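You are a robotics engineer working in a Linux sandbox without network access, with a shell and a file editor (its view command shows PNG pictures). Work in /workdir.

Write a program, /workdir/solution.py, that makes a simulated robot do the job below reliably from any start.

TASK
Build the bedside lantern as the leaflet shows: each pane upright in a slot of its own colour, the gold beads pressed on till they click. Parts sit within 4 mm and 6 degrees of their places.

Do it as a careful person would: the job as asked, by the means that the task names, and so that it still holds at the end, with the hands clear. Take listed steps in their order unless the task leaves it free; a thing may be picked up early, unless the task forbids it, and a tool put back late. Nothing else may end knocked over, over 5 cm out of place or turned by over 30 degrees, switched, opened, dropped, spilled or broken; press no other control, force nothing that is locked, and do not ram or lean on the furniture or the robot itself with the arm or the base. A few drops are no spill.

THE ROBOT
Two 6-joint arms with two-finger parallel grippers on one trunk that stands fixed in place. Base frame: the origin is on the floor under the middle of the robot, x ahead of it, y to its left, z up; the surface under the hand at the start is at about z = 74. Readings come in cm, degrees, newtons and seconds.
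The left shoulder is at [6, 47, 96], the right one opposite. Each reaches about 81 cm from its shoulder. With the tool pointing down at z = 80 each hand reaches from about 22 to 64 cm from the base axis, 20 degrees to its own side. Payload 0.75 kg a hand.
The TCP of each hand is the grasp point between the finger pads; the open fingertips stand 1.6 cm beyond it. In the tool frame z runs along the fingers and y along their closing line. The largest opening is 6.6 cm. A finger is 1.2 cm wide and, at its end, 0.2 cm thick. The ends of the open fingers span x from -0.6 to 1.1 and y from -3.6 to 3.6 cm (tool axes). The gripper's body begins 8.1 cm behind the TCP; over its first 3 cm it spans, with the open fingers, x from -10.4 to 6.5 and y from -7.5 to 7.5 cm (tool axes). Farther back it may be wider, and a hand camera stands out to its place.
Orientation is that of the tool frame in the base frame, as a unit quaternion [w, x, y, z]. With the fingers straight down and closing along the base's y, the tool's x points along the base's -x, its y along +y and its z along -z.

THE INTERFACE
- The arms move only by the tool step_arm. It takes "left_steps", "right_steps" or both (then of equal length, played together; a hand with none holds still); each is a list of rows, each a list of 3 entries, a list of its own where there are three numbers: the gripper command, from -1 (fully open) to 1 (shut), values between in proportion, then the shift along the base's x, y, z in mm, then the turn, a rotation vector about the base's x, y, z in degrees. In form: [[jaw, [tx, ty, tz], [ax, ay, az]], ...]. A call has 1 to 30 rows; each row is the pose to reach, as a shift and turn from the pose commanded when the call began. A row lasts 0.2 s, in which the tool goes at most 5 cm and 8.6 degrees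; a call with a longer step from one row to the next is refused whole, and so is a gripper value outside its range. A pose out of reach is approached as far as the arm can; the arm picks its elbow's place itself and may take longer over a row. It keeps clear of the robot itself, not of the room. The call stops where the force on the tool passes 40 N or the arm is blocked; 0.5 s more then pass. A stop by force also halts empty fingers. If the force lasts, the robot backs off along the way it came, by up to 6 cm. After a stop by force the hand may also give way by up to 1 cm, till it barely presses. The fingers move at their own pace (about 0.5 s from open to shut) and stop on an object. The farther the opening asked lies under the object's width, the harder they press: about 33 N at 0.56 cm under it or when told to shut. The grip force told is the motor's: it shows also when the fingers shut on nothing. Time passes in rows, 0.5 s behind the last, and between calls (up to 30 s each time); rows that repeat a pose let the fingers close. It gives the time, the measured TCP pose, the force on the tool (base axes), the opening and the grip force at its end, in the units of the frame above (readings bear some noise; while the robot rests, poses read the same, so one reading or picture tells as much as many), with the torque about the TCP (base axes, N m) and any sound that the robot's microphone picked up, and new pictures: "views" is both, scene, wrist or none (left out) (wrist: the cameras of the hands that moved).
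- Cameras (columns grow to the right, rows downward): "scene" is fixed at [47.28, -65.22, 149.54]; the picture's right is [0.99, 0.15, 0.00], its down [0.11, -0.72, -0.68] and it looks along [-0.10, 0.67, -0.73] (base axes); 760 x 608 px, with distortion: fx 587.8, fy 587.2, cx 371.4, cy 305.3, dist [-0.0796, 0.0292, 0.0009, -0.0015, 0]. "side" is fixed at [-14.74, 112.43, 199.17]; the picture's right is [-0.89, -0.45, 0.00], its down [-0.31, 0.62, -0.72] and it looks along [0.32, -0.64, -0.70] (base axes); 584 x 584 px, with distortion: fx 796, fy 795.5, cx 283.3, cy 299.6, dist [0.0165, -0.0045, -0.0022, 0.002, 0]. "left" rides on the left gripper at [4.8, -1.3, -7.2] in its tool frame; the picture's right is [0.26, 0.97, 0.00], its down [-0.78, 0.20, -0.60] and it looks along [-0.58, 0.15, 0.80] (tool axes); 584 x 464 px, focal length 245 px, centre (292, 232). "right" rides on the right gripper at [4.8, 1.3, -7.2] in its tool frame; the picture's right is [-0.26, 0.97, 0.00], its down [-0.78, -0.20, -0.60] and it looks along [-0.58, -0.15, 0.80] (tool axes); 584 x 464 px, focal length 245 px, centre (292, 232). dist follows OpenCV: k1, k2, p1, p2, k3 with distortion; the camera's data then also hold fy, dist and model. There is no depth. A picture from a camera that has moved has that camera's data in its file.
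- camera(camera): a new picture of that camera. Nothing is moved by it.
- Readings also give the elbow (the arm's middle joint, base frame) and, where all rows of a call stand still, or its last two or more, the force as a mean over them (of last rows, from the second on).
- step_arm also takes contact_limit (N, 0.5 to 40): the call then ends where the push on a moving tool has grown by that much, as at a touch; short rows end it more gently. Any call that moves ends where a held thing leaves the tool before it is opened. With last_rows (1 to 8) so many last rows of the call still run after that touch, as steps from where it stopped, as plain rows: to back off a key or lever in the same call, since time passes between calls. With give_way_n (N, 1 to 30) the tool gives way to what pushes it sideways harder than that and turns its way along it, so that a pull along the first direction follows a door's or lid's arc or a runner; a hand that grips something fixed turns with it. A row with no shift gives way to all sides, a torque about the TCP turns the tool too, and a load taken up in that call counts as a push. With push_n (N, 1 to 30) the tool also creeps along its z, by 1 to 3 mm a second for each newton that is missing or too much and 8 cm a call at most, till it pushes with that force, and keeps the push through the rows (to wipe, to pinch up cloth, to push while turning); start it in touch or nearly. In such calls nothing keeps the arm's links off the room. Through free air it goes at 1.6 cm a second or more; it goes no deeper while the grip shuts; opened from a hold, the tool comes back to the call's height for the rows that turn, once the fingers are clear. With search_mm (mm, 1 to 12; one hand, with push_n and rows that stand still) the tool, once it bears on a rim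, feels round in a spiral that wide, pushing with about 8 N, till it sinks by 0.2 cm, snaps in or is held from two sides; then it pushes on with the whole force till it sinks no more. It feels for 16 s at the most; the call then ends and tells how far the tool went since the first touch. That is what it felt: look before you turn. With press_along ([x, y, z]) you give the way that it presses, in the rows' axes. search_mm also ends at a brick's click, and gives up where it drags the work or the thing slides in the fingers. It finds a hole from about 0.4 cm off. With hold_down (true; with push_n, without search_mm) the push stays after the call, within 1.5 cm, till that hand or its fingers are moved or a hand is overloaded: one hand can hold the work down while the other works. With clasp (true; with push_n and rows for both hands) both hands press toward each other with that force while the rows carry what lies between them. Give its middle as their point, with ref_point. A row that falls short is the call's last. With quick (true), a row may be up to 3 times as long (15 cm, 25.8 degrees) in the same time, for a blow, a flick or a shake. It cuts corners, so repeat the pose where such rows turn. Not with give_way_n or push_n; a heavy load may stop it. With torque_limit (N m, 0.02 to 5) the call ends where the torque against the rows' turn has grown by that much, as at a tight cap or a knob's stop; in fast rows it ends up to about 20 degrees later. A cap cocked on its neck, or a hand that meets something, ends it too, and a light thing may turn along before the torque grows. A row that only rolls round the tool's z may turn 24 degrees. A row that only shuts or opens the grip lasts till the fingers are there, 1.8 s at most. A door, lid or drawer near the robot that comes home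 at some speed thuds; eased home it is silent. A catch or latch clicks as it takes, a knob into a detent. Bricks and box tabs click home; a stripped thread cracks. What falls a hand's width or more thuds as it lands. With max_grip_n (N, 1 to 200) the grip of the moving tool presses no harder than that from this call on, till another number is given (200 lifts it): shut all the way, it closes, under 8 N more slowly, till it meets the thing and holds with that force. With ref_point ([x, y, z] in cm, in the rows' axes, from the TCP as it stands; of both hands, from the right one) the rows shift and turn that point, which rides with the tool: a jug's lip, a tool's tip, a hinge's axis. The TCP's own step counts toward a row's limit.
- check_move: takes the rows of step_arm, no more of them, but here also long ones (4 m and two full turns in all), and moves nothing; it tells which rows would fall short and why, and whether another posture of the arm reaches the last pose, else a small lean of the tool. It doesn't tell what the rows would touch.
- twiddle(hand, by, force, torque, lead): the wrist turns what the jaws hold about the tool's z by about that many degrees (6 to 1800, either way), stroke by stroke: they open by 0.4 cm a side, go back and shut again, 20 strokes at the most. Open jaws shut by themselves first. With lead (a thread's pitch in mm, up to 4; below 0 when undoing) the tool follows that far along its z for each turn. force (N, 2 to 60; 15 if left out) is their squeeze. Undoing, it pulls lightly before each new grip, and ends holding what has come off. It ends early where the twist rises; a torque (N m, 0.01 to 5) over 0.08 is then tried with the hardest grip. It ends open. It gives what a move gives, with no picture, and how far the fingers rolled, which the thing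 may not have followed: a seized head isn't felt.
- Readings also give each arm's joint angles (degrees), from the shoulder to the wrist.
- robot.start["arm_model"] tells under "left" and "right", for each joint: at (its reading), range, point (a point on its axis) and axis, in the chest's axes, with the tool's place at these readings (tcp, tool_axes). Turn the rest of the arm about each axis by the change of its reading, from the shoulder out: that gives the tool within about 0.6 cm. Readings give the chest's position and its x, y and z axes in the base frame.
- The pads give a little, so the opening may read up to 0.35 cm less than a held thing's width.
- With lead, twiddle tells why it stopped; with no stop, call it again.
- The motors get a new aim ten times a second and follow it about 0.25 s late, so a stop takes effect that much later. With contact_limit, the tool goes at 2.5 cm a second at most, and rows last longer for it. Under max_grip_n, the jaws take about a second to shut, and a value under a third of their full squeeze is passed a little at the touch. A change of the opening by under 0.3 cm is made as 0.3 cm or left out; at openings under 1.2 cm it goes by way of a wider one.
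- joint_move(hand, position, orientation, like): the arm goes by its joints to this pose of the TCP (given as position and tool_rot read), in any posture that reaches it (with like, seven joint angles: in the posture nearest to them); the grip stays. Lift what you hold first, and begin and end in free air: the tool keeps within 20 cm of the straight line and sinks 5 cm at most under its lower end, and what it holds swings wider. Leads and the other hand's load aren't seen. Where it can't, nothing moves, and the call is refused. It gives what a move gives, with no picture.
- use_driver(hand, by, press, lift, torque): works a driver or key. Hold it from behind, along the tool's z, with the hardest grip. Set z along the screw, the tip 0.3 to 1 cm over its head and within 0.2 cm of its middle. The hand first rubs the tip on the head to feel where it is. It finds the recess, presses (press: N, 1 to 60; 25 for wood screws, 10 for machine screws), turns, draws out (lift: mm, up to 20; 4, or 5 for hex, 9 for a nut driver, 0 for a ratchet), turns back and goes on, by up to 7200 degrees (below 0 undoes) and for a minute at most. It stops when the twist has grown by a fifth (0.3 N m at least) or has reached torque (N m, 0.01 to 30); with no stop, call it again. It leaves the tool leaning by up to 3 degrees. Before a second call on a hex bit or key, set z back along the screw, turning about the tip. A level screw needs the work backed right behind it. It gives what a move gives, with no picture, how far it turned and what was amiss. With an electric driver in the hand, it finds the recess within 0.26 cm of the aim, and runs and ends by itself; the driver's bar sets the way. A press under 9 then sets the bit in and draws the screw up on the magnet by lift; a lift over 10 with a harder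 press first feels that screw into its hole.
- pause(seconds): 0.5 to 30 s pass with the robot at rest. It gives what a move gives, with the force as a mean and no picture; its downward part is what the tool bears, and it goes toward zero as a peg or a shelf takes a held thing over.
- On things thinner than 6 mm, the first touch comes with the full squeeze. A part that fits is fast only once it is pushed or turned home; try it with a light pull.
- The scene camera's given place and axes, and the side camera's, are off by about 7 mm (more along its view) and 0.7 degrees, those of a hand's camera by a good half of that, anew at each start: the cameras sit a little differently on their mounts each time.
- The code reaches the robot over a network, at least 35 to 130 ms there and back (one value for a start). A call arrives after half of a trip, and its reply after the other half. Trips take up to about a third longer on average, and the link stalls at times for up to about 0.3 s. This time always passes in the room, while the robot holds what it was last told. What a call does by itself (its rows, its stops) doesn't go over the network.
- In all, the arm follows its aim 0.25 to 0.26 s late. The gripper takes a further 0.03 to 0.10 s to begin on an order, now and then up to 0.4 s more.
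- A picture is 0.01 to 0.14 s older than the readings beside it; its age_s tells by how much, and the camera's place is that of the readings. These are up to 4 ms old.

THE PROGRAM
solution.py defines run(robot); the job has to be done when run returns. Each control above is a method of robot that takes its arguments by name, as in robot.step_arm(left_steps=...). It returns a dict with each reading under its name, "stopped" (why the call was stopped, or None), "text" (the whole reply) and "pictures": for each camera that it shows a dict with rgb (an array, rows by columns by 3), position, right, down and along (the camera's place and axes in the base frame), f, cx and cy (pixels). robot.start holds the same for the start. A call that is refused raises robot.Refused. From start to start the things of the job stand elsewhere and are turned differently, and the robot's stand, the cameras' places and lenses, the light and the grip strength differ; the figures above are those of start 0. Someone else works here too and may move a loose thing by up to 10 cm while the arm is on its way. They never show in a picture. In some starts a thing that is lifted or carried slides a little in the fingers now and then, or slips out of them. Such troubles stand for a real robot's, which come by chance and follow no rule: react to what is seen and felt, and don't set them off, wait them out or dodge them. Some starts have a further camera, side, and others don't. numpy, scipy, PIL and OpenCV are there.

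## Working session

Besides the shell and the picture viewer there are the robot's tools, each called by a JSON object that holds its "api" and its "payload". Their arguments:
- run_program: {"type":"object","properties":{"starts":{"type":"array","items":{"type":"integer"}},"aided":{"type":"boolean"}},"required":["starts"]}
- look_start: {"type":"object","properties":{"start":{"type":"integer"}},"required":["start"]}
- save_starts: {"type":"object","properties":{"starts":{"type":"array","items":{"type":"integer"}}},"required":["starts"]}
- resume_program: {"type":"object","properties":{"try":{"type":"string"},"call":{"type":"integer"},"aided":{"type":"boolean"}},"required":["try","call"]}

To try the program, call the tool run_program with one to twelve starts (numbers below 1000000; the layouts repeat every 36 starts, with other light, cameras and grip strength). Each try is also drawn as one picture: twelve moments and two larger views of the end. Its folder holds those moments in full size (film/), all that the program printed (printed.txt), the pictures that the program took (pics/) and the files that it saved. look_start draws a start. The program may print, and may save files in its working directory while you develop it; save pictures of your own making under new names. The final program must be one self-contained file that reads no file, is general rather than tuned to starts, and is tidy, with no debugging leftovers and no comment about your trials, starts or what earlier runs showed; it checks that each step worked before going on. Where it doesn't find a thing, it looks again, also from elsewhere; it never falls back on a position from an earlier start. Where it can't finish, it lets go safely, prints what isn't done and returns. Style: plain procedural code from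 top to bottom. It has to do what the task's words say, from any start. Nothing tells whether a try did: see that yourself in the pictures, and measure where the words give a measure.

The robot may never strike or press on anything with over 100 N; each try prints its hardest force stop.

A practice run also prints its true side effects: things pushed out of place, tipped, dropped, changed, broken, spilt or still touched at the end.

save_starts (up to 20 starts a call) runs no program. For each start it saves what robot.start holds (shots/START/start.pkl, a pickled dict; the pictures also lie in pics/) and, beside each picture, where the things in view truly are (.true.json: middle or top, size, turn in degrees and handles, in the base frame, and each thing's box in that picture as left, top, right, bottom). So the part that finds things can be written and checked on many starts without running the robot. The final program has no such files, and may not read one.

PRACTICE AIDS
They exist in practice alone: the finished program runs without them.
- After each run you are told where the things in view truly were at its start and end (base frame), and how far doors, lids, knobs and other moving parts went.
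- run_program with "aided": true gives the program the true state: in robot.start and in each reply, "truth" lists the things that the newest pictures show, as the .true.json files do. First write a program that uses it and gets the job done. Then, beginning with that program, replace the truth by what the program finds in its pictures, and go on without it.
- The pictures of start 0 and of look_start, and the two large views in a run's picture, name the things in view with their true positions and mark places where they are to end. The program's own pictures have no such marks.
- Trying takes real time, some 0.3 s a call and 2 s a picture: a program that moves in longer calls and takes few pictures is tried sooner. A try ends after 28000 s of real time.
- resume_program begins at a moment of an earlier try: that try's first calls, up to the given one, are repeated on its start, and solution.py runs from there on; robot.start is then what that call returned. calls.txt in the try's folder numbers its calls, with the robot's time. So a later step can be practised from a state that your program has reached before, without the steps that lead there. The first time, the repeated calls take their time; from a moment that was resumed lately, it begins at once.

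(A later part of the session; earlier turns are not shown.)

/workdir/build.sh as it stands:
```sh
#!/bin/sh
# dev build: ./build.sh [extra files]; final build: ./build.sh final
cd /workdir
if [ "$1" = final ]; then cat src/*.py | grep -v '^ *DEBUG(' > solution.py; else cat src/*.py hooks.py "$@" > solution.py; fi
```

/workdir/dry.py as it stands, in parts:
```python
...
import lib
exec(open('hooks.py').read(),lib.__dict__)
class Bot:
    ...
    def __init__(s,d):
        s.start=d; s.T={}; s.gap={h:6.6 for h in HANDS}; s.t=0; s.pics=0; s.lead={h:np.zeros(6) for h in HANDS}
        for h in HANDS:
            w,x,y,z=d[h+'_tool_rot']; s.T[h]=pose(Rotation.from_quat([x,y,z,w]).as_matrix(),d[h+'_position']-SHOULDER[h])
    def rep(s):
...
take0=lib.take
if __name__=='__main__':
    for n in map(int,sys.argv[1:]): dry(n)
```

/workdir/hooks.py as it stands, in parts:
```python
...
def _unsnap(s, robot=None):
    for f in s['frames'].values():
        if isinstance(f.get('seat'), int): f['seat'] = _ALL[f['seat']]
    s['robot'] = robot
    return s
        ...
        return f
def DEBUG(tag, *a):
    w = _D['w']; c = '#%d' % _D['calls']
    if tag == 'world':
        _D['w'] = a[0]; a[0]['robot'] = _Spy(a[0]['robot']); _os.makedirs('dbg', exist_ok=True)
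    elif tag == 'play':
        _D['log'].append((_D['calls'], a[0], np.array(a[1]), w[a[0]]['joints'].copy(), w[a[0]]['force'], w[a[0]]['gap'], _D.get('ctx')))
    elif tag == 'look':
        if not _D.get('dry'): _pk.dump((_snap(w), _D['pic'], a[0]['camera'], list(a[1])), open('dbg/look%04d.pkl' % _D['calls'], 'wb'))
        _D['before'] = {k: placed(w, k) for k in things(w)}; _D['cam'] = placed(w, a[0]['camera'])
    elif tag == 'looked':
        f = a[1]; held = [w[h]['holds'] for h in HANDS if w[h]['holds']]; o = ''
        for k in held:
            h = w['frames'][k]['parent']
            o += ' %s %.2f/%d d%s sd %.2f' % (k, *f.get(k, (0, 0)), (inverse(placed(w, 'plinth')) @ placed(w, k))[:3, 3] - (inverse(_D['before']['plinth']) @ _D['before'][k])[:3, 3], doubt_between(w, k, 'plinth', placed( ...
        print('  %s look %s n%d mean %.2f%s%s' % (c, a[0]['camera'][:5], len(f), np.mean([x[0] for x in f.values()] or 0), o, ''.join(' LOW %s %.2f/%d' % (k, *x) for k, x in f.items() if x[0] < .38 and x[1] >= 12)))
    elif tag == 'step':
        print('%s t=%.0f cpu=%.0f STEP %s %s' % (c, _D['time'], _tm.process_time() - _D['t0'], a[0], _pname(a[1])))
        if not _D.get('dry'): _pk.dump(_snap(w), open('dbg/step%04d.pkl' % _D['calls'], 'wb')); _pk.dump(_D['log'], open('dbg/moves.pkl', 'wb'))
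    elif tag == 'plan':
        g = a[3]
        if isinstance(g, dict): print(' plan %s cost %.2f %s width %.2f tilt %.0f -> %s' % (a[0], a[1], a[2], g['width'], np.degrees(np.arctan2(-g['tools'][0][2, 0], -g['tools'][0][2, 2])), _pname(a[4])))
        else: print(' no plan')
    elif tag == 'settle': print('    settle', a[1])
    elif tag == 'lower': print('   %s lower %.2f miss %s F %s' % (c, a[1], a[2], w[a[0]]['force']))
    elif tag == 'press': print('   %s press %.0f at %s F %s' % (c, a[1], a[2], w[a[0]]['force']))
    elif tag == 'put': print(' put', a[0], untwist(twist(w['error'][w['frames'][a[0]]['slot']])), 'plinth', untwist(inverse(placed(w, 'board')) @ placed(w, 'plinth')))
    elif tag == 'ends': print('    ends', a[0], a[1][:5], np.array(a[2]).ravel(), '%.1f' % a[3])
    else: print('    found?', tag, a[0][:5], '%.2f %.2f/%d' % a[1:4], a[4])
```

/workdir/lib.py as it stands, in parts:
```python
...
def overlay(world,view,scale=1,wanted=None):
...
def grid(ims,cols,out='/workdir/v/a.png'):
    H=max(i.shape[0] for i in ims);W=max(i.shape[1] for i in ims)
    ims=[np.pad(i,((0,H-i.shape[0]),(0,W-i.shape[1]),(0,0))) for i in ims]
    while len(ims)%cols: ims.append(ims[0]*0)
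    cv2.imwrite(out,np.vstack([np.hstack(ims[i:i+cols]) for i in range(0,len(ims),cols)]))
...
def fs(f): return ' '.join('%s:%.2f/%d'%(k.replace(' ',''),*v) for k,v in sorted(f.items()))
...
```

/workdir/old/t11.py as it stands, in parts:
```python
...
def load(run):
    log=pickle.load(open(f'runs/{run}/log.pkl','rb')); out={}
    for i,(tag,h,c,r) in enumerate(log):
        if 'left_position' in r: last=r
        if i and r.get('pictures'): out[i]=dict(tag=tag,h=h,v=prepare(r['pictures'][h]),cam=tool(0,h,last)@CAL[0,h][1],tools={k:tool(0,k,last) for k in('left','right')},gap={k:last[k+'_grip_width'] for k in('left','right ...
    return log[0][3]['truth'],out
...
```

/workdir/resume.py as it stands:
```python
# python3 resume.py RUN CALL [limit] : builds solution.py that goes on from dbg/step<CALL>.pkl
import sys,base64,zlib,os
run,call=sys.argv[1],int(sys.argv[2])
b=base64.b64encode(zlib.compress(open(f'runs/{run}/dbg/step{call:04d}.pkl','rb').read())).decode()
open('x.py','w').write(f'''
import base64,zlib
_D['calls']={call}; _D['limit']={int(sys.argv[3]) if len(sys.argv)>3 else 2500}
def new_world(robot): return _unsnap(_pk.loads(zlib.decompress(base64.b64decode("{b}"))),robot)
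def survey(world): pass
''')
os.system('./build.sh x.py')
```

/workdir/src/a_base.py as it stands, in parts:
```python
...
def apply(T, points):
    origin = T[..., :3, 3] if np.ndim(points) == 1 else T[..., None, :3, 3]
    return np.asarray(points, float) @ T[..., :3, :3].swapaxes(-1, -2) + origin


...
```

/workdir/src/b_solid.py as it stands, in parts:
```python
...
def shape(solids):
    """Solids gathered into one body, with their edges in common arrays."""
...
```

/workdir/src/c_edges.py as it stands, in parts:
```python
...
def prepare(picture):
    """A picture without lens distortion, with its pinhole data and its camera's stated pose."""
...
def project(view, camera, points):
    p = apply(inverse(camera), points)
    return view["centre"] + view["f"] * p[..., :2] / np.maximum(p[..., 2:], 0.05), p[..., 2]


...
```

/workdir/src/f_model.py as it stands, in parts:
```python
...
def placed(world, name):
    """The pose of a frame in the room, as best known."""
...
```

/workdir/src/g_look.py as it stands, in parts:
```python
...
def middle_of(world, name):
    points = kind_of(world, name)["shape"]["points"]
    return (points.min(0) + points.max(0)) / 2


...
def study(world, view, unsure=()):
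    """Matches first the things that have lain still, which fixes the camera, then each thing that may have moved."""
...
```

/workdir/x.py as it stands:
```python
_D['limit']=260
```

```bash
cd /workdir && grep -v "ends bead" runs/015_start0/printed.txt | head -260 | cut -c1-200
```

```text
#246 t=0 cpu=0 STEP green pane slot2
 plan pane 2 cost 0.37 left width 0.52 tilt 30 -> slot2
  #250 look left  n18 mean 0.53
  #252 look left  n15 mean 0.54
    settle [ 0.   -0.16 -0.07]
    settle [ 0.04 -0.04  0.04]
  #256 look left  n7 mean 0.66 pane 2 0.59/136 d[ 0.04 -0.01  0.03] sd 0.19
  #263 look left  n7 mean 0.61 pane 2 0.57/144 d[ 0.73  0.4  -0.11] sd 0.17
  #264 look right n13 mean 0.62 pane 2 0.81/87 d[-0.14 -0.08  0.02] sd 0.04
    settle [ 0.02  0.05 -0.04]
  #267 look right n13 mean 0.62 pane 2 0.76/164 d[-0.02 -0.    0.03] sd 0.06
  #268 look left  n10 mean 0.65 pane 2 0.58/128 d[ 0.01 -0.    0.02] sd 0.04
    settle [ 0.02  0.06 -0.1 ]
   #269 lower 1.63 miss [-0.04  0.04 -0.06] F [-0.2  1.1  2.5]
   #270 lower 1.05 miss [ 0.02 -0.13  0.19] F [ 0.4 -1.9  2.5]
   #271 lower 0.48 miss [-0.06 -0.17 -0.  ] F [ 1.  -1.   2.5]
   #272 lower -0.10 miss [ 0.06 -0.11  0.13] F [ 2.4 -5.   8.9]
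  #276 look right n12 mean 0.66
  #277 look left  n9 mean 0.66
 put pane 2 [-0.05  0.05  0.01 -0.1   0.69 -0.28] plinth [-0.01 -0.01 -0.   -0.14 -0.04 -0.08]
#277 t=413 cpu=2 STEP post socket0
 plan post 0 cost 0.26 left width 0.67 tilt 45 -> socket0
  #283 look left  n12 mean 0.60 LOW plinth 0.32/118
  #285 look left  n13 mean 0.61 LOW plinth 0.28/127
    settle [ 0.01  0.03 -0.09]
  #288 look left  n12 mean 0.61 post 0 0.52/168 d[ 0.19 -0.17  0.01] sd 0.22 LOW plinth 0.34/109
  #291 look left  n5 mean 0.72 post 0 0.64/173 d[ 0.08 -0.14 -0.02] sd 0.24
  #292 look right n11 mean 0.63 post 0 0.78/115 d[-0.11  0.14  0.04] sd 0.04
    settle [-0.05 -0.1   0.02]
    settle [-0.15  0.12 -0.26]
    settle [-0.17  0.2  -0.02]
    settle [ 0.1  -0.07  0.23]
    settle [ 0.14 -0.07  0.19]
    settle [-0.06  0.01 -0.25]
  #300 look right n11 mean 0.62 post 0 0.67/47 d[ 0.04 -0.03  0.01] sd 0.06
  #301 look left  n9 mean 0.58 post 0 0.56/135 d[0.03 0.   0.  ] sd 0.05
    settle [-0.13  0.04 -0.27]
    settle [-0.13  0.04 -0.27]
    settle [-0.28  0.03 -0.23]
    settle [-0.04 -0.16  0.25]
    settle [0.1  0.07 0.23]
    settle [ 0.25 -0.03  0.2 ]
    settle [ 0.19 -0.06  0.18]
  #307 look right n11 mean 0.60 post 0 0.60/45 d[-0.01  0.01 -0.  ] sd 0.06 LOW pane 0 0.23/173
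  #308 look left  n9 mean 0.62 post 0 0.57/132 d[-0.02 -0.01  0.02] sd 0.05
    settle [ 0.22 -0.06  0.16]
    settle [ 0.22 -0.06  0.16]
    settle [-0.16 -0.13 -0.15]
    settle [-0.12 -0.05  0.01]
    settle [0.06 0.01 0.18]
  #312 look right n11 mean 0.60 post 0 0.60/47 d[ 0.01 -0.01 -0.  ] sd 0.05 LOW pane 0 0.22/173
  #313 look left  n9 mean 0.63 post 0 0.56/132 d[-0.   -0.01  0.01] sd 0.04
    settle [0.06 0.03 0.17]
   #314 lower 1.63 miss [ 0.03 -0.04  0.04] F [ 0.8 -1.5  2.7]
   #315 lower 1.05 miss [0.06 0.02 0.07] F [ 0.8 -0.8  1.5]
   #316 lower 0.48 miss [ 0.07  0.05 -0.  ] F [ 0.9 -1.4  2.4]
   #317 lower -0.10 miss [ 0.09 -0.03  0.1 ] F [ 0.6 -0.6  2.6]
  #321 look right n11 mean 0.61 LOW pane 0 0.23/173
  #322 look left  n8 mean 0.69
 put post 0 [-0.01  0.01  0.01  0.    0.26  0.  ] plinth [-0.04 -0.02 -0.01 -0.11 -0.05 -0.11]
#322 t=471 cpu=4 STEP post socket1
 plan post 1 cost 0.26 left width 0.67 tilt 45 -> socket1
  #328 look left  n8 mean 0.64
  #330 look left  n8 mean 0.67
    settle [ 0.13 -0.01 -0.07]
    settle [ 0.05 -0.    0.33]
    settle [-0.02 -0.08  0.35]
    settle [ 0.02 -0.01  0.07]
  #336 look left  n8 mean 0.66 post 1 0.63/168 d[ 0.2  -0.42  0.04] sd 0.22
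  #339 look left  n17 mean 0.60 post 1 0.61/171 d[0.05 0.11 0.02] sd 0.22 LOW pane 0 0.37/90
  #340 look right n12 mean 0.62 post 1 0.79/102 d[ 0.01  0.21 -0.  ] sd 0.04 LOW pane 5 0.28/24
    settle [-0.04 -0.11  0.1 ]
    settle [ 0.04 -0.03  0.08]
  #344 look right n12 mean 0.62 post 1 0.75/68 d[0.   0.03 0.01] sd 0.06 LOW pane 5 0.30/26
  #345 look left  n15 mean 0.58 post 1 0.51/162 d[ 0.   -0.01 -0.01] sd 0.04 LOW plinth 0.28/22 LOW pane 0 0.37/199
    settle [ 0.03 -0.05  0.08]
   #346 lower 1.63 miss [ 0.08  0.   -0.12] F [ 3.1 -0.4  2.3]
   #347 lower 1.05 miss [-0.05  0.07 -0.23] F [-8.1  2.8  0.7]
   #348 lower 0.48 miss [0.06 0.03 0.07] F [ 1.7 -0.8  2.9]
   #349 lower -0.10 miss [0.07 0.04 0.1 ] F [ 2.2 -1.1  2.6]
  #353 look right n12 mean 0.62 LOW pane 5 0.33/26
  #354 look left  n17 mean 0.60 LOW bead 0 0.38/12 LOW pane 0 0.37/81
 put post 1 [ 0.   -0.01 -0.01 -0.1   0.13  0.  ] plinth [-0.04 -0.01 -0.   -0.08  0.03  0.02]
#354 t=517 cpu=6 STEP post socket5
 plan post 2 cost 0.56 right width 0.67 tilt 45 -> socket5
  #358 look right n6 mean 0.67
  #360 look right n6 mean 0.69
    settle [ 0.05 -0.07 -0.08]
  #363 look right n6 mean 0.67 post 2 0.60/163 d[-0.04  0.    0.05] sd 0.24
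  #367 look right n3 mean 0.68 post 2 0.65/166 d[ 0.28  0.2  -0.02] sd 0.24
  #368 look left  n16 mean 0.57 post 2 0.80/81 d[-0.16 -0.16 -0.01] sd 0.05 LOW post 5 0.27/20 LOW post 1 0.37/119
    settle [ 0.02  0.11 -0.03]
    settle [-0.11  0.03 -0.09]
    settle [-0.26 -0.11 -0.2 ]
    settle [0.15 0.08 0.21]
    settle [ 0.01 -0.1  -0.01]
    settle [ 0.22 -0.1   0.18]
  #376 look left  n16 mean 0.53 post 2 0.64/56 d[ 0.04  0.02 -0.01] sd 0.07 LOW post 5 0.26/20 LOW post 1 0.37/119
  #377 look right n9 mean 0.63 post 2 0.60/152 d[-0.01 -0.01 -0.02] sd 0.05 LOW pane 0 0.21/235
    settle [ 0.19 -0.11  0.21]
    settle [ 0.19 -0.11  0.21]
    settle [0.04 0.01 0.06]
The post is not where it was.
  #379 look left  n16 mean 0.54 post 2 0.66/42 d[-0.01 -0.01 -0.  ] sd 0.06 LOW post 5 0.26/20
  #380 look right n9 mean 0.63 post 2 0.62/146 d[ 0.   -0.01  0.01] sd 0.05 LOW pane 0 0.30/236
    settle [0.05 0.03 0.06]
   #381 lower 1.63 miss [-0.14 -0.12 -0.26] F [-3.4 -3.2  1.1]
   #382 lower 1.05 miss [-0.09 -0.06 -0.1 ] F [-1.1  0.1  2. ]
   #383 lower 0.48 miss [-0.05 -0.01  0.01] F [1.2 1.2 1.2]
   #384 lower -0.10 miss [-0.04 -0.    0.11] F [0.9 1.6 3.3]
  #388 look left  n15 mean 0.57 LOW post 4 0.32/25
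  #389 look right n5 mean 0.63
 put post 2 [ 0.04 -0.08 -0.03 -0.16 -0.04 -0.02] plinth [-0.05  0.05 -0.   -0.03  0.06 -0.24]
#389 t=560 cpu=8 STEP post socket2
    found? post 5 scene 0.41 0.40/31 [ 36.91 -24.7   75.5 ]
  #394 look scene n20 mean 0.59 LOW pane 0 0.35/77
  #395 look side  n11 mean 0.61
    found? post 5 right 0.37 0.29/47 [ 43.59 -35.55  75.5 ]
  #398 look right n11 mean 0.63
    found? post 5 right 0.44 0.68/36 [ 39.17 -28.05  75.49]
  #400 look right n20 mean 0.63
 plan post 3 cost 0.48 right width 0.67 tilt 45 -> socket2
  #406 look right n6 mean 0.58 LOW post 5 0.05/13
The post is not where it was.
    found? post 5 right 0.53 0.30/63 [ 41.64 -45.16  74.91]
  #408 look right n6 mean 0.52 LOW post 5 0.13/18
    settle [ 0.   -0.07 -0.09]
    found? post 5 right 0.60 0.83/7 [ 45.8  -47.08  74.91]
  #411 look right n4 mean 0.66 post 3 0.64/162 d[ 0.   -0.02  0.03] sd 0.24
  #414 look right n11 mean 0.64 post 3 0.58/147 d[-0.03 -0.07 -0.05] sd 0.31 LOW pane 0 0.37/143
  #415 look left  n16 mean 0.61 post 3 0.66/125 d[0.1  0.08 0.01] sd 0.04
    settle [ 0.01 -0.02  0.05]
  #418 look left  n16 mean 0.60 post 3 0.52/105 d[-0.02 -0.02 -0.01] sd 0.07 LOW plinth 0.37/101
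  #419 look right n14 mean 0.58 post 3 0.53/110 d[ 0.02 -0.01 -0.  ] sd 0.04 LOW plinth 0.30/45 LOW pane 0 0.35/172 LOW post 1 0.32/35
    settle [0.   0.01 0.07]
   #420 lower 1.63 miss [0.04 0.04 0.13] F [ 4.   5.8 -0.2]
   #421 lower 1.05 miss [ 0.05 -0.   -0.  ] F [-0.8  0.4  2.8]
   #422 lower 0.48 miss [ 0.04 -0.05 -0.  ] F [ 0.  -1.3  2.5]
   #423 lower -0.10 miss [0.1  0.01 0.15] F [0.3 0.2 3.7]
  #427 look left  n16 mean 0.60 LOW plinth 0.34/97
  #428 look right n10 mean 0.62
 put post 3 [-0.    0.    0.   -0.07 -0.23  0.  ] plinth [-0.07  0.03 -0.   -0.01  0.07 -0.27]
#428 t=620 cpu=12 STEP post socket4
    found? post 5 scene 0.43 0.28/51 [ 36.98 -26.43  75.49]
  #433 look scene n20 mean 0.60 LOW pane 0 0.38/77
  #434 look side  n9 mean 0.57
    found? post 5 right 0.36 0.29/67 [ 43.25 -35.58  75.5 ]
  #437 look right n10 mean 0.64
    found? post 5 right 0.42 0.54/46 [ 39.45 -26.57  75.51]
  #439 look right n20 mean 0.62
    found? post 5 right 0.59 0.36/42 [ 47.69 -39.59  74.92]
  #442 look right n9 mean 0.66
    found? post 5 left  0.72 0.58/21 [ 40.91 -39.54  74.91]
  #446 look left  n5 mean 0.58 LOW plinth 0.35/66
 plan post 4 cost 0.12 right width 0.67 tilt 30 -> socket4
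The post is not where it was.
    found? post 5 right 0.48 0.38/75 [ 41.82 -40.65  74.92]
  #452 look right n5 mean 0.62 LOW post 5 0.32/65
    found? post 5 right 0.50 0.34/73 [ 41.23 -41.98  74.89]
  #454 look right n4 mean 0.67
    settle [ 0.05 -0.1  -0.13]
    found? post 5 right 0.49 0.36/81 [ 42.8  -44.84  74.89]
  #457 look right n3 mean 0.64 post 4 0.61/174 d[ 0.08 -0.05  0.03] sd 0.07
  #460 look right n14 mean 0.62 post 4 0.55/154 d[-0.07 -0.07  0.02] sd 0.06 LOW pane 0 0.32/159
  #461 look left  n16 mean 0.55 post 4 0.72/109 d[ 0.05  0.   -0.08] sd 0.03 LOW plinth 0.33/33 LOW pane 0 0.38/204 LOW post 1 0.38/109
    settle [ 0.01  0.01 -0.  ]
  #464 look left  n16 mean 0.54 post 4 0.54/75 d[-0.07 -0.01 -0.01] sd 0.06 LOW plinth 0.32/35 LOW post 1 0.37/110
  #465 look right n13 mean 0.62 post 4 0.39/146 d[ 0.01  0.01 -0.  ] sd 0.04 LOW pane 0 0.30/221
    settle [0.08 0.01 0.01]
   #466 lower 1.63 miss [-0.1   0.11  0.07] F [1.  1.  2.6]
   #467 lower 1.05 miss [-0.06 -0.01 -0.02] F [1.3 1.2 2.5]
   #468 lower 0.48 miss [ 0.03  0.07 -0.01] F [ 1.1 -0.1  3.2]
   #469 lower -0.10 miss [0.03 0.1  0.13] F [1.2 0.5 4.1]
  #473 look left  n16 mean 0.53 LOW plinth 0.29/31 LOW post 1 0.37/109
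  #474 look right n14 mean 0.61 LOW plinth 0.37/94 LOW pane 0 0.31/170 LOW post 4 0.35/66
 put post 4 [-0.01  0.03 -0.02  0.24  0.06 -0.  ] plinth [-0.04  0.02  0.   -0.09  0.06 -0.24]
#474 t=701 cpu=17 STEP post socket3
    found? post 5 scene 0.32 0.31/65 [ 37.9  -32.79  75.5 ]
  #479 look scene n20 mean 0.60 LOW pane 0 0.37/77
  #480 look side  n9 mean 0.56
    found? post 5 right 0.36 0.45/49 [ 48.75 -31.21  75.49]
  #483 look right n6 mean 0.65
    found? post 5 right 0.54 0.37/47 [ 40.25 -26.65  75.49]
  #485 look right n19 mean 0.61
    found? post 5 right 0.60 0.45/42 [ 44.96 -37.93  74.92]
  #488 look right n4 mean 0.57 LOW plinth 0.34/15
    found? post 5 left  0.60 0.45/41 [ 42.69 -41.07  74.92]
  #492 look left  n3 mean 0.63
    found? post 5 left  0.65 0.35/36 [ 45.39 -41.11  74.91]
  #494 look left  n3 mean 0.61
    found? post 5 left  0.65 0.38/38 [ 35.99 -44.4   74.89]
  #496 look left  n3 mean 0.61
  #500 look left  n11 mean 0.57 LOW plinth 0.33/69 LOW post 3 0.35/38
  #502 look left  n9 mean 0.62
  #504 look left  n16 mean 0.58 LOW plinth 0.38/55
  #506 look left  n18 mean 0.59 LOW pane 5 0.37/24
  #508 look left  n19 mean 0.55 LOW plinth 0.31/50
  #510 look left  n17 mean 0.57 LOW plinth 0.33/103
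  #512 look left  n19 mean 0.61 LOW plinth 0.32/93
  #514 look left  n15 mean 0.62 LOW plinth 0.34/102
    found? post 5 right 0.39 0.33/85 [ 41.83 -35.67  75.51]
  #518 look right n9 mean 0.61 LOW plinth 0.35/59
    found? post 5 right 0.41 0.33/67 [ 40.36 -35.87  75.5 ]
  #520 look right n8 mean 0.67
    found? post 5 right 0.55 0.30/83 [ 41.78 -17.87  75.53]
  #522 look right n13 mean 0.66
  #524 look right n16 mean 0.59 LOW pane 2 0.22/44
  #526 look right n15 mean 0.66
  #528 look right n18 mean 0.62 LOW plinth 0.38/107
    found? post 5 right 0.60 0.50/44 [ 39.26 -39.62  75.51]
  #530 look right n17 mean 0.60 LOW pane 0 0.29/34
 plan post 5 cost 0.42 right width 0.67 tilt 45 -> socket3
The post is not where it was.
    found? post 5 right 0.21 0.26/28 [ 36.12 -28.93  75.52]
  #536 look right n3 mean 0.40 LOW post 5 0.02/106
Trouble with a post: the post is not where it was.
#536 t=848 cpu=24 STEP post socket3
    found? post 5 scene 0.30 0.29/56 [ 36.56 -27.49  75.51]
  #539 look scene n20 mean 0.61
  #540 look side  n9 mean 0.57
    found? post 5 right 0.41 0.38/42 [ 44.86 -35.78  75.5 ]
  #543 look right n10 mean 0.62
    found? post 5 right 0.57 0.40/53 [ 39.85 -24.55  75.49]
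  #545 look right n19 mean 0.61
    found? post 5 right 0.54 0.31/42 [ 49.13 -39.65  74.91]
  #548 look right n8 mean 0.65
    found? post 5 left  0.67 0.46/39 [ 42.75 -42.41  74.92]
  #552 look left  n4 mean 0.54 LOW plinth 0.34/24
 plan post 5 cost inf left width 0.67 tilt -60 -> socket3
Not done: the post and what follows it.
```

View /workdir/runs/015_start0/film.png

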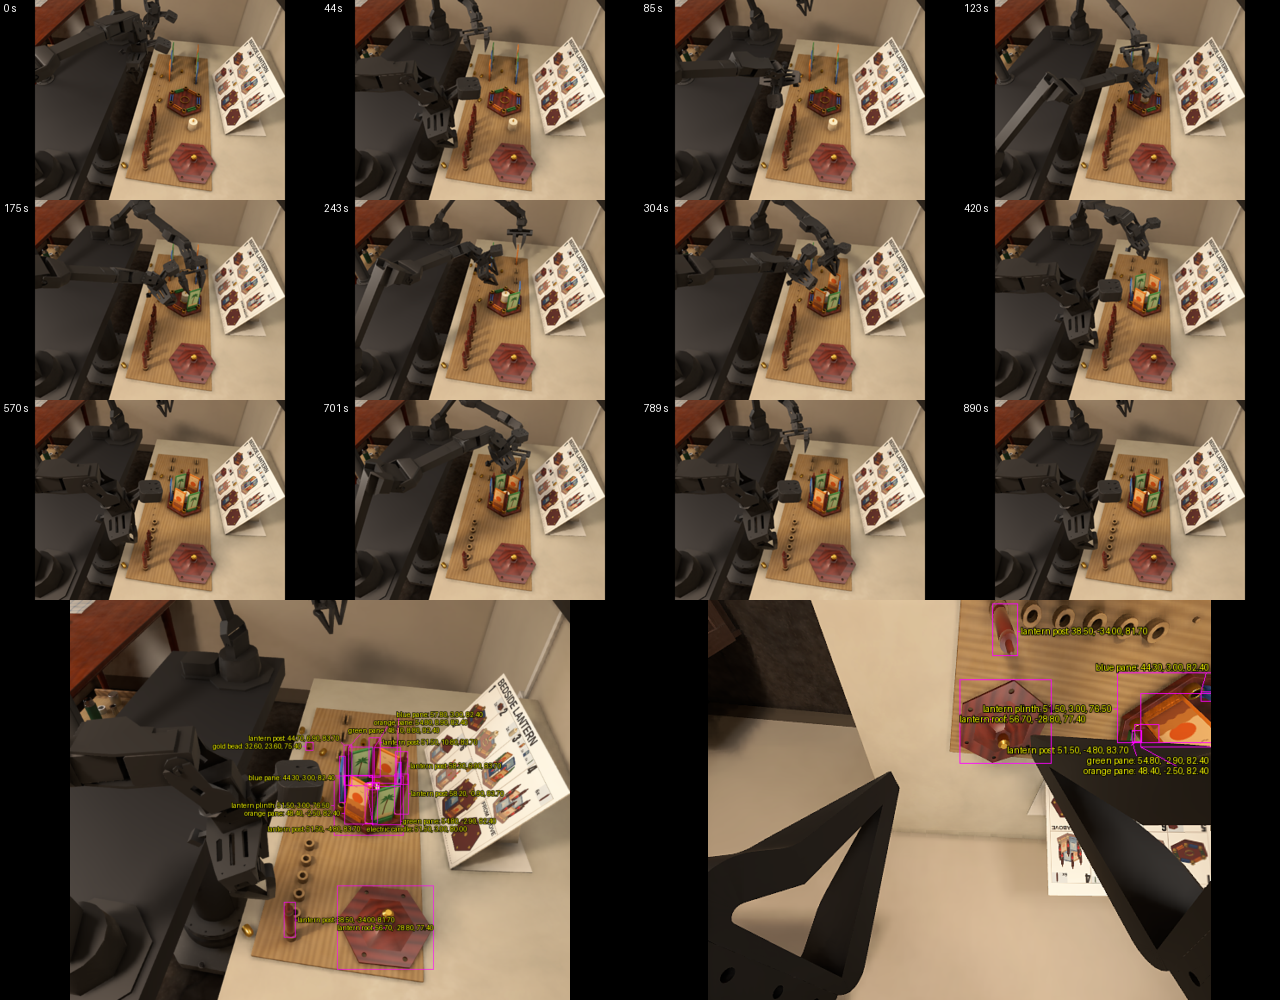

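```bash
cd /workdir && ls runs/015_start0/pics | head -5; cat > vl.py <<'E'
# python3 vl.py RUN CALL... : replays study() on these looks and draws overlays (option -z name: zoom on thing; -n no overlay)
from lib import *
import lib
exec(open('hooks.py').read().split('def DEBUG')[0],lib.__dict__)
def load_look(run,c):
    d=glob.glob(f'/workdir/runs/{run}*')[0]
    s,pic,cam,unsure=pickle.load(open(f'{d}/dbg/look{c:04d}.pkl','rb')); w=lib._unsnap(s)
    fs_=sorted(glob.glob(f'{d}/pics/*_{cam.split()[0]}.png'))
    f=[x for x in fs_ if int(os.path.basename(x).split('_')[0])==c]
    if not f:
        f=[x for x in fs_ if np.allclose(json.load(open(x[:-3]+'json'))['position'],pic['position'],atol=.011)]
    pic=dict(pic,rgb=cv2.imread(f[0])[...,::-1]); v=prepare(pic); v['camera']=cam
    return w,v,unsure
if __name__=='__main__':
    a=sys.argv[1:]; z=None; sc=1.0
    if '-z' in a: i=a.index('-z'); z=a[i+1]; del a[i:i+2]
    if '-s' in a: i=a.index('-s'); sc=float(a[i+1]); del a[i:i+2]
    plain='-n' in a; a=[x for x in a if x!='-n']
    ims=[]
    for c in a[1:]:
        w,v,unsure=load_look(a[0],int(c)); f=study(w,v,unsure); print(c,v['camera'],fs(f))
        k=3 if z else sc
        im=overlay(w,v,k,['board'][:0] or None) if not plain else None
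        if plain:
            im=cv2.resize(np.clip(255*(v['rgb']/255)**.8,0,255).astype(np.uint8)[...,::-1],None,fx=k,fy=k,interpolation=cv2.INTER_CUBIC)
            if v['camera'][0] in 'lr': im=im[::-1,::-1].copy()
        if z:
            p=project(v,placed(w,v['camera']),apply(placed(w,z),middle_of(w,z)))[0]*k
            if v['camera'][0] in 'lr': p=np.array(im.shape[1::-1])-p
            R=int(300*sc); im=np.pad(im,((2*R,2*R),(2*R,2*R),(0,0))); x,y=(np.clip(p,-R,np.array(im.shape[1::-1])-3*R)+2*R).astype(int); im=im[y-R:y+R,x-R:x+R].copy()
        cv2.putText(im,c,(4,16),0,.6,(255,255,255),2); ims.append(im)
    grid(ims,min(len(ims),2 if ims[0].shape[1]>500 else 3))
E
python3 vl.py 015 307 368 377 465 -s 1.3
```

```text
284_right.json
284_right.png
288_left.json
288_left.png
290_left.json
307 right camera bead1:0.01/54 board:0.04/162 candle:0.05/87 pane0:0.10/173 pane1:0.03/84 pane2:0.06/175 pane3:0.04/173 pane4:0.01/118 pane5:0.05/218 plinth:0.05/61 post0:0.08/45
368 left camera board:0.68/183 candle:0.49/13 pane0:0.42/10 pane1:0.63/161 pane2:0.67/222 pane3:0.59/129 pane4:0.63/188 pane5:0.60/141 plinth:0.60/45 post0:0.63/66 post1:0.37/119 post2:0.80/81 post3:0.60/63 post4:0.46/20 post5:0.27/20 roof:0.61/144
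377 right camera board:0.78/29 pane0:0.21/235 pane2:0.80/41 pane3:0.69/193 pane4:0.57/98 plinth:0.61/7 post0:0.72/115 post1:0.67/107 post2:0.60/152
465 right camera board:0.71/138 candle:0.74/43 pane0:0.30/221 pane2:0.74/180 pane3:0.70/99 pane5:0.52/200 plinth:0.43/64 post0:0.79/34 post1:0.65/102 post2:0.74/25 post3:0.64/15 post4:0.39/146 roof:0.67/99
```

View /workdir/v/a.png

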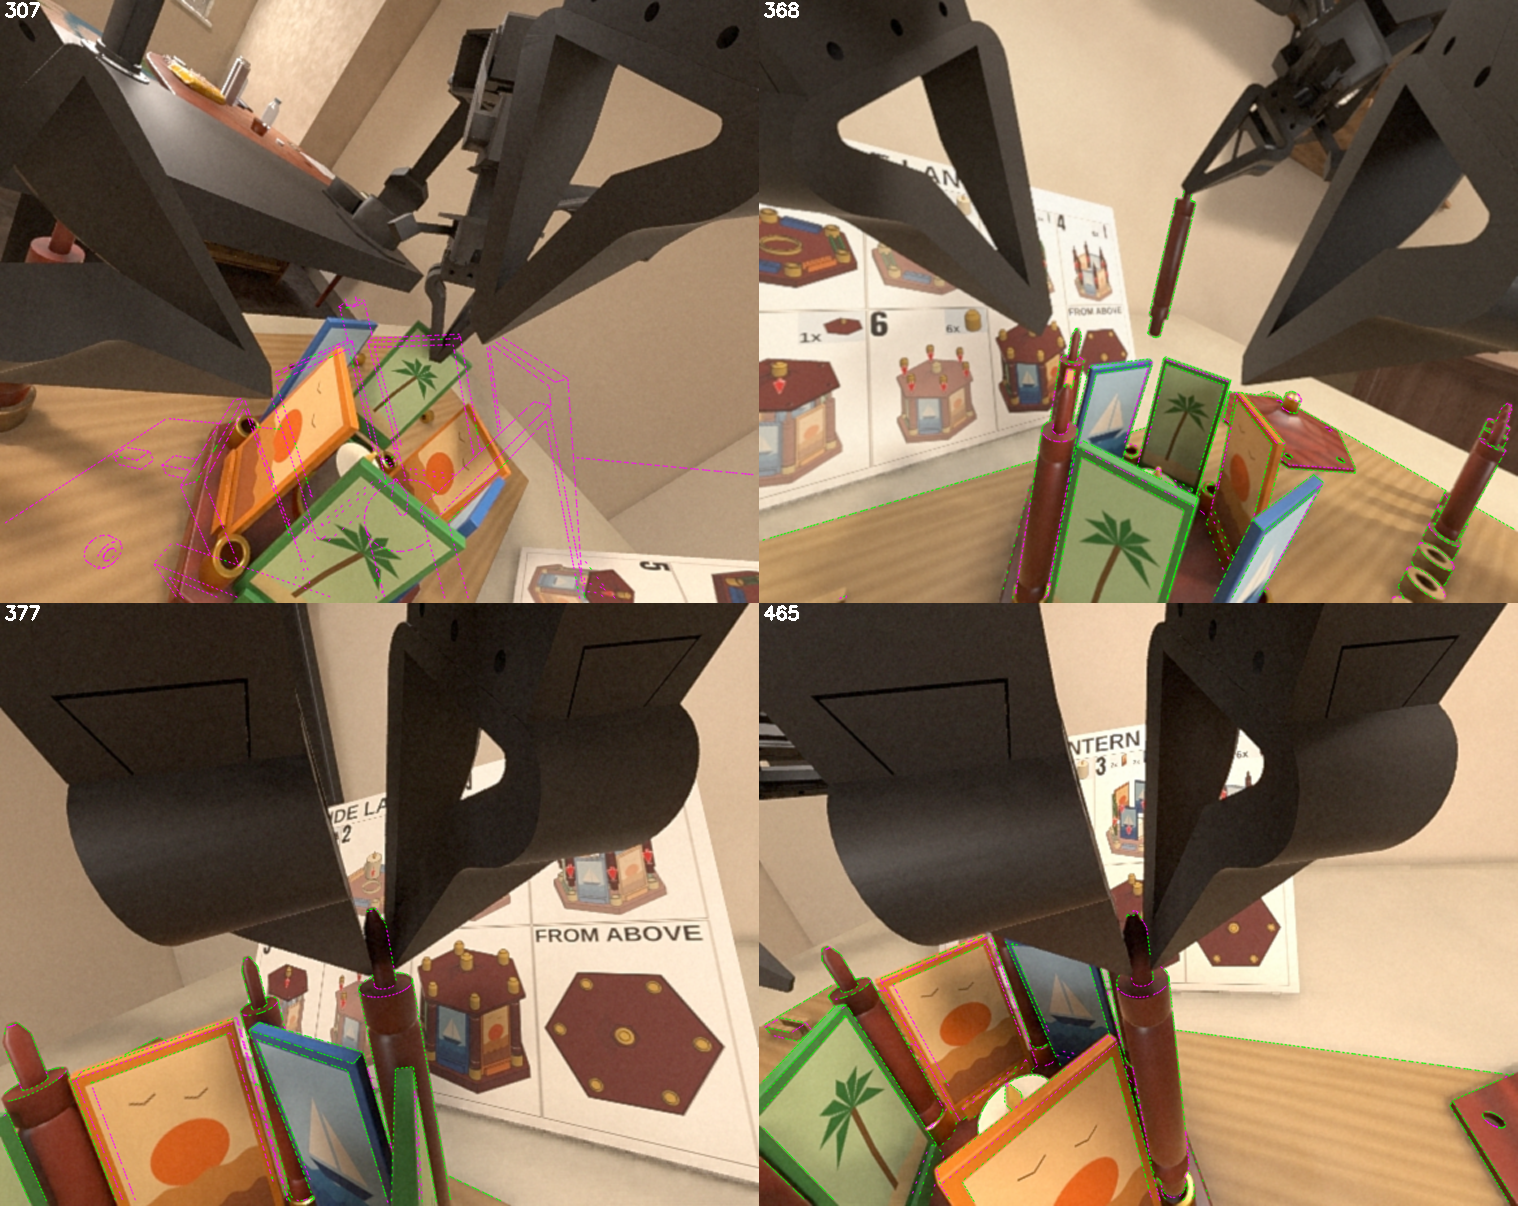

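```bash
cd /workdir && python3 - <<'E'
s=open('vl.py').read()
a=s.index("    f=[x for x in fs_ if int"); b=s.index("    pic=dict(pic")
s=s[:a]+"""    num=lambda x:int(os.path.basename(x).split('_')[0])
    f=sorted([x for x in fs_ if abs(num(x)-c)<8 and (cam[0] not in 'lr' or np.allclose(json.load(open(x[:-3]+'json'))['position'],pic['position'],atol=.011))],key=lambda x:abs(num(x)-c-.4))
"""+s[b:]
open('vl.py','w').write(s)
E
python3 vl.py 015 285 510 -z plinth -s 1.3; cp v/a.png v/b.png; python3 vl.py 015 285 510 -z plinth -s 1.3 -n >/dev/null; python3 -c "
import cv2,numpy as np
cv2.imwrite('v/a.png',np.vstack([cv2.imread('v/b.png'),cv2.imread('v/a.png')]))"
```

```text
Traceback (most recent call last):
  File "/workdir/vl.py", line 20, in <module>
    w,v,unsure=load_look(a[0],int(c)); f=study(w,v,unsure); print(c,v['camera'],fs(f))
               ~~~~~~~~~^^^^^^^^^^^^^
  File "/workdir/vl.py", line 11, in load_look
    pic=dict(pic,rgb=cv2.imread(f[0])[...,::-1]); v=prepare(pic); v['camera']=cam
                                ~^^^
IndexError: list index out of range
Traceback (most recent call last):
  File "/workdir/vl.py", line 20, in <module>
    w,v,unsure=load_look(a[0],int(c)); f=study(w,v,unsure); print(c,v['camera'],fs(f))
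               ~~~~~~~~~^^^^^^^^^^^^^
  File "/workdir/vl.py", line 11, in load_look
    pic=dict(pic,rgb=cv2.imread(f[0])[...,::-1]); v=prepare(pic); v['camera']=cam
                                ~^^^
IndexError: list index out of range
```

View /workdir/v/a.png

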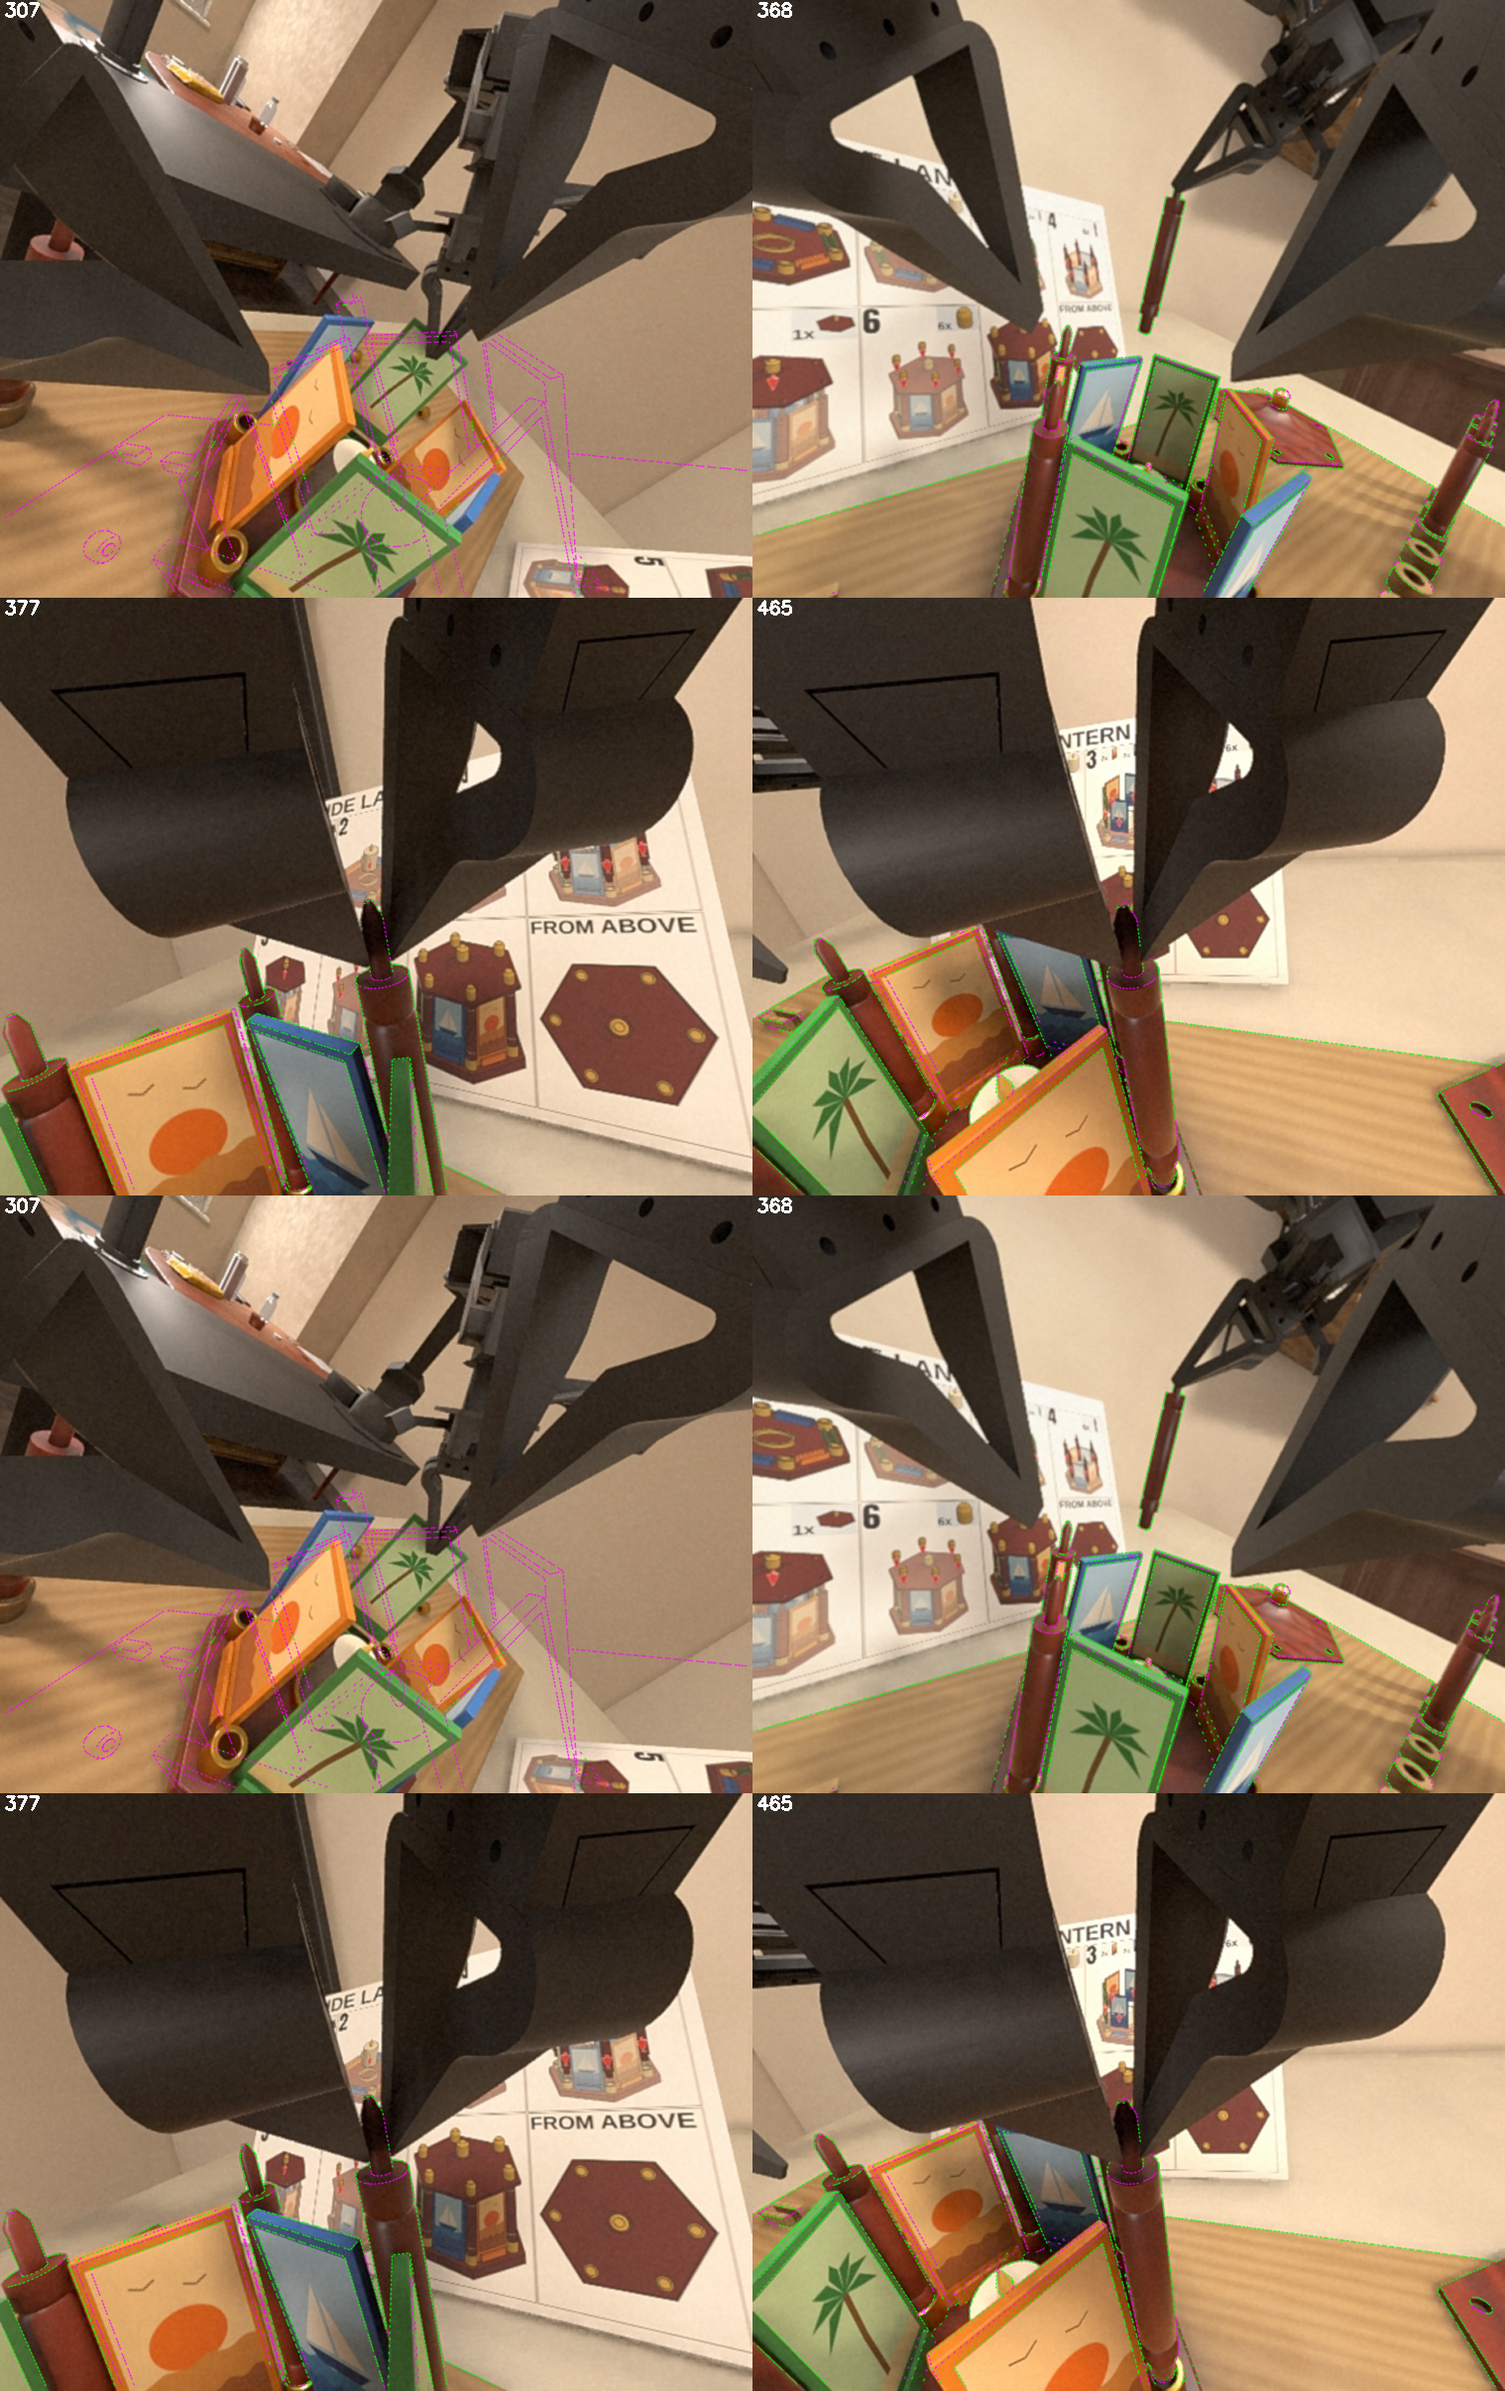

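```bash
cd /workdir; ls runs/015_start0/pics | grep png | tr '\n' ' '; echo; ls runs/015_start0/dbg | grep look | wc -l; du -sh runs/015_start0 runs/014_start0; df -h . | tail -1
```

```text
284_right.png 288_left.png 290_left.png 294_left.png 303_left.png 304_right.png 307_right.png 308_left.png 316_right.png 317_left.png 324_left.png 326_left.png 329_left.png 332_left.png 333_right.png 342_right.png 343_left.png 349_right.png 350_left.png 354_right.png 355_left.png 364_right.png 365_left.png 371_left.png 373_left.png 380_left.png 383_left.png 384_right.png 388_right.png 389_left.png 398_right.png 399_left.png 403_right.png 405_right.png 408_right.png 412_right.png 413_left.png 422_left.png 423_right.png 425_left.png 426_right.png 434_left.png 435_right.png 440_scene.png 441_side.png 444_right.png 446_right.png 452_right.png 454_right.png 457_right.png 461_right.png 462_left.png 465_left.png 466_right.png 474_left.png 475_right.png 480_scene.png 481_side.png 484_right.png 486_right.png 489_right.png 493_left.png 500_right.png 502_right.png 505_right.png 508_right.png 509_left.png 512_left.png 513_right.png 521_left.png 523_right.png 528_scene.png 529_side.png 532_right.png 534_right.png 537_right.png 541_left.png 543_left.png 545_left.png 550_left.png 552_left.png 554_left.png 556_left.png 558_left.png 560_left.png 563_left.png 565_left.png 569_right.png 571_right.png 573_right.png 575_right.png 577_right.png 579_right.png 582_right.png 588_right.png 591_scene.png 592_side.png 595_right.png 597_right.png 600_right.png 604_left.png 
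100
81M	runs/015_start0
63M	runs/014_start0
/dev/vda        252G  2.2G   79G   3% /
```

```bash
cd /workdir && python3 - <<'E'
s=open('vl.py').read()
a=s.index("    fs_=sorted"); b=s.index("    pic=dict(pic")
s=s[:a]+"""    num=lambda x:int(os.path.basename(x).split('_')[0])
    pics=sorted([x for x in glob.glob(f'{d}/pics/*.png') if num(x)>0],key=num)
    f=[pics[sorted(glob.glob(f'{d}/dbg/look*.pkl')).index(f'{d}/dbg/look{c:04d}.pkl')]]; assert cam.split()[0] in f[0]
"""+s[b:]
s=s.replace("        w,v,unsure=load_look(a[0],int(c));","        plain=c.endswith('n'); c=c.rstrip('n'); w,v,unsure=load_look(a[0],int(c));")
open('vl.py','w').write(s)
E
python3 vl.py 015 285 285n 510 510n -z plinth -s 0.9
```

```text
285 left camera bead0:0.00/19 board:0.06/182 pane3:0.42/18 pane4:0.08/98 pane5:0.11/160 plinth:0.04/129 post0:0.33/169 post1:0.37/143 post2:0.35/135 post3:0.31/90 post4:0.23/45 post5:0.19/70 roof:0.02/96
285 left camera bead0:0.00/19 board:0.06/182 pane3:0.42/18 pane4:0.08/98 pane5:0.11/160 plinth:0.04/129 post0:0.33/169 post1:0.37/143 post2:0.35/135 post3:0.31/90 post4:0.23/45 post5:0.19/70 roof:0.02/96
510 left camera bead1:0.02/55 bead4:0.01/33 board:0.07/245 candle:0.08/34 pane0:0.03/71 pane1:0.02/145 pane2:0.02/112 pane3:0.02/122 pane4:0.01/117 pane5:0.01/57 plinth:0.07/106 post0:0.01/50 post1:0.02/24 post2:0.01/31 post3:0.03/93 post4:0.01/54 roof:0.16/7
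510 left camera bead1:0.02/55 bead4:0.01/33 board:0.07/245 candle:0.08/34 pane0:0.03/71 pane1:0.02/145 pane2:0.02/112 pane3:0.02/122 pane4:0.01/117 pane5:0.01/57 plinth:0.07/106 post0:0.01/50 post1:0.02/24 post2:0.01/31 post3:0.03/93 post4:0.01/54 roof:0.16/7
```

```bash
cd /workdir && ls runs/015_start0/pics/*.png | wc -l; ls runs/015_start0/dbg | grep look | tr '\n' ' ' | sed 's/look0//g;s/.pkl//g'; echo; ls runs/014_start0/pics/*.png | wc -l;  ls runs/014_start0/dbg | grep -c look; ls runs/014_start0/pics | grep png | head -12 | tr '\n' ' '
```

```text
101
250 252 256 263 264 267 268 276 277 283 285 288 291 292 300 301 307 308 312 313 321 322 328 330 336 339 340 344 345 353 354 358 360 363 367 368 376 377 379 380 388 389 394 395 398 400 406 408 411 414 415 418 419 427 428 433 434 437 439 442 446 452 454 457 460 461 464 465 473 474 479 480 483 485 488 492 494 496 500 502 504 506 508 510 512 514 518 520 522 524 526 528 530 536 539 540 543 545 548 552 
80
75
000_left.png 000_right.png 000_scene.png 000_side.png 006_scene.png 007_scene.png 008_side.png 010_left.png 013_left.png 015_left.png 018_left.png 021_left.png 
```

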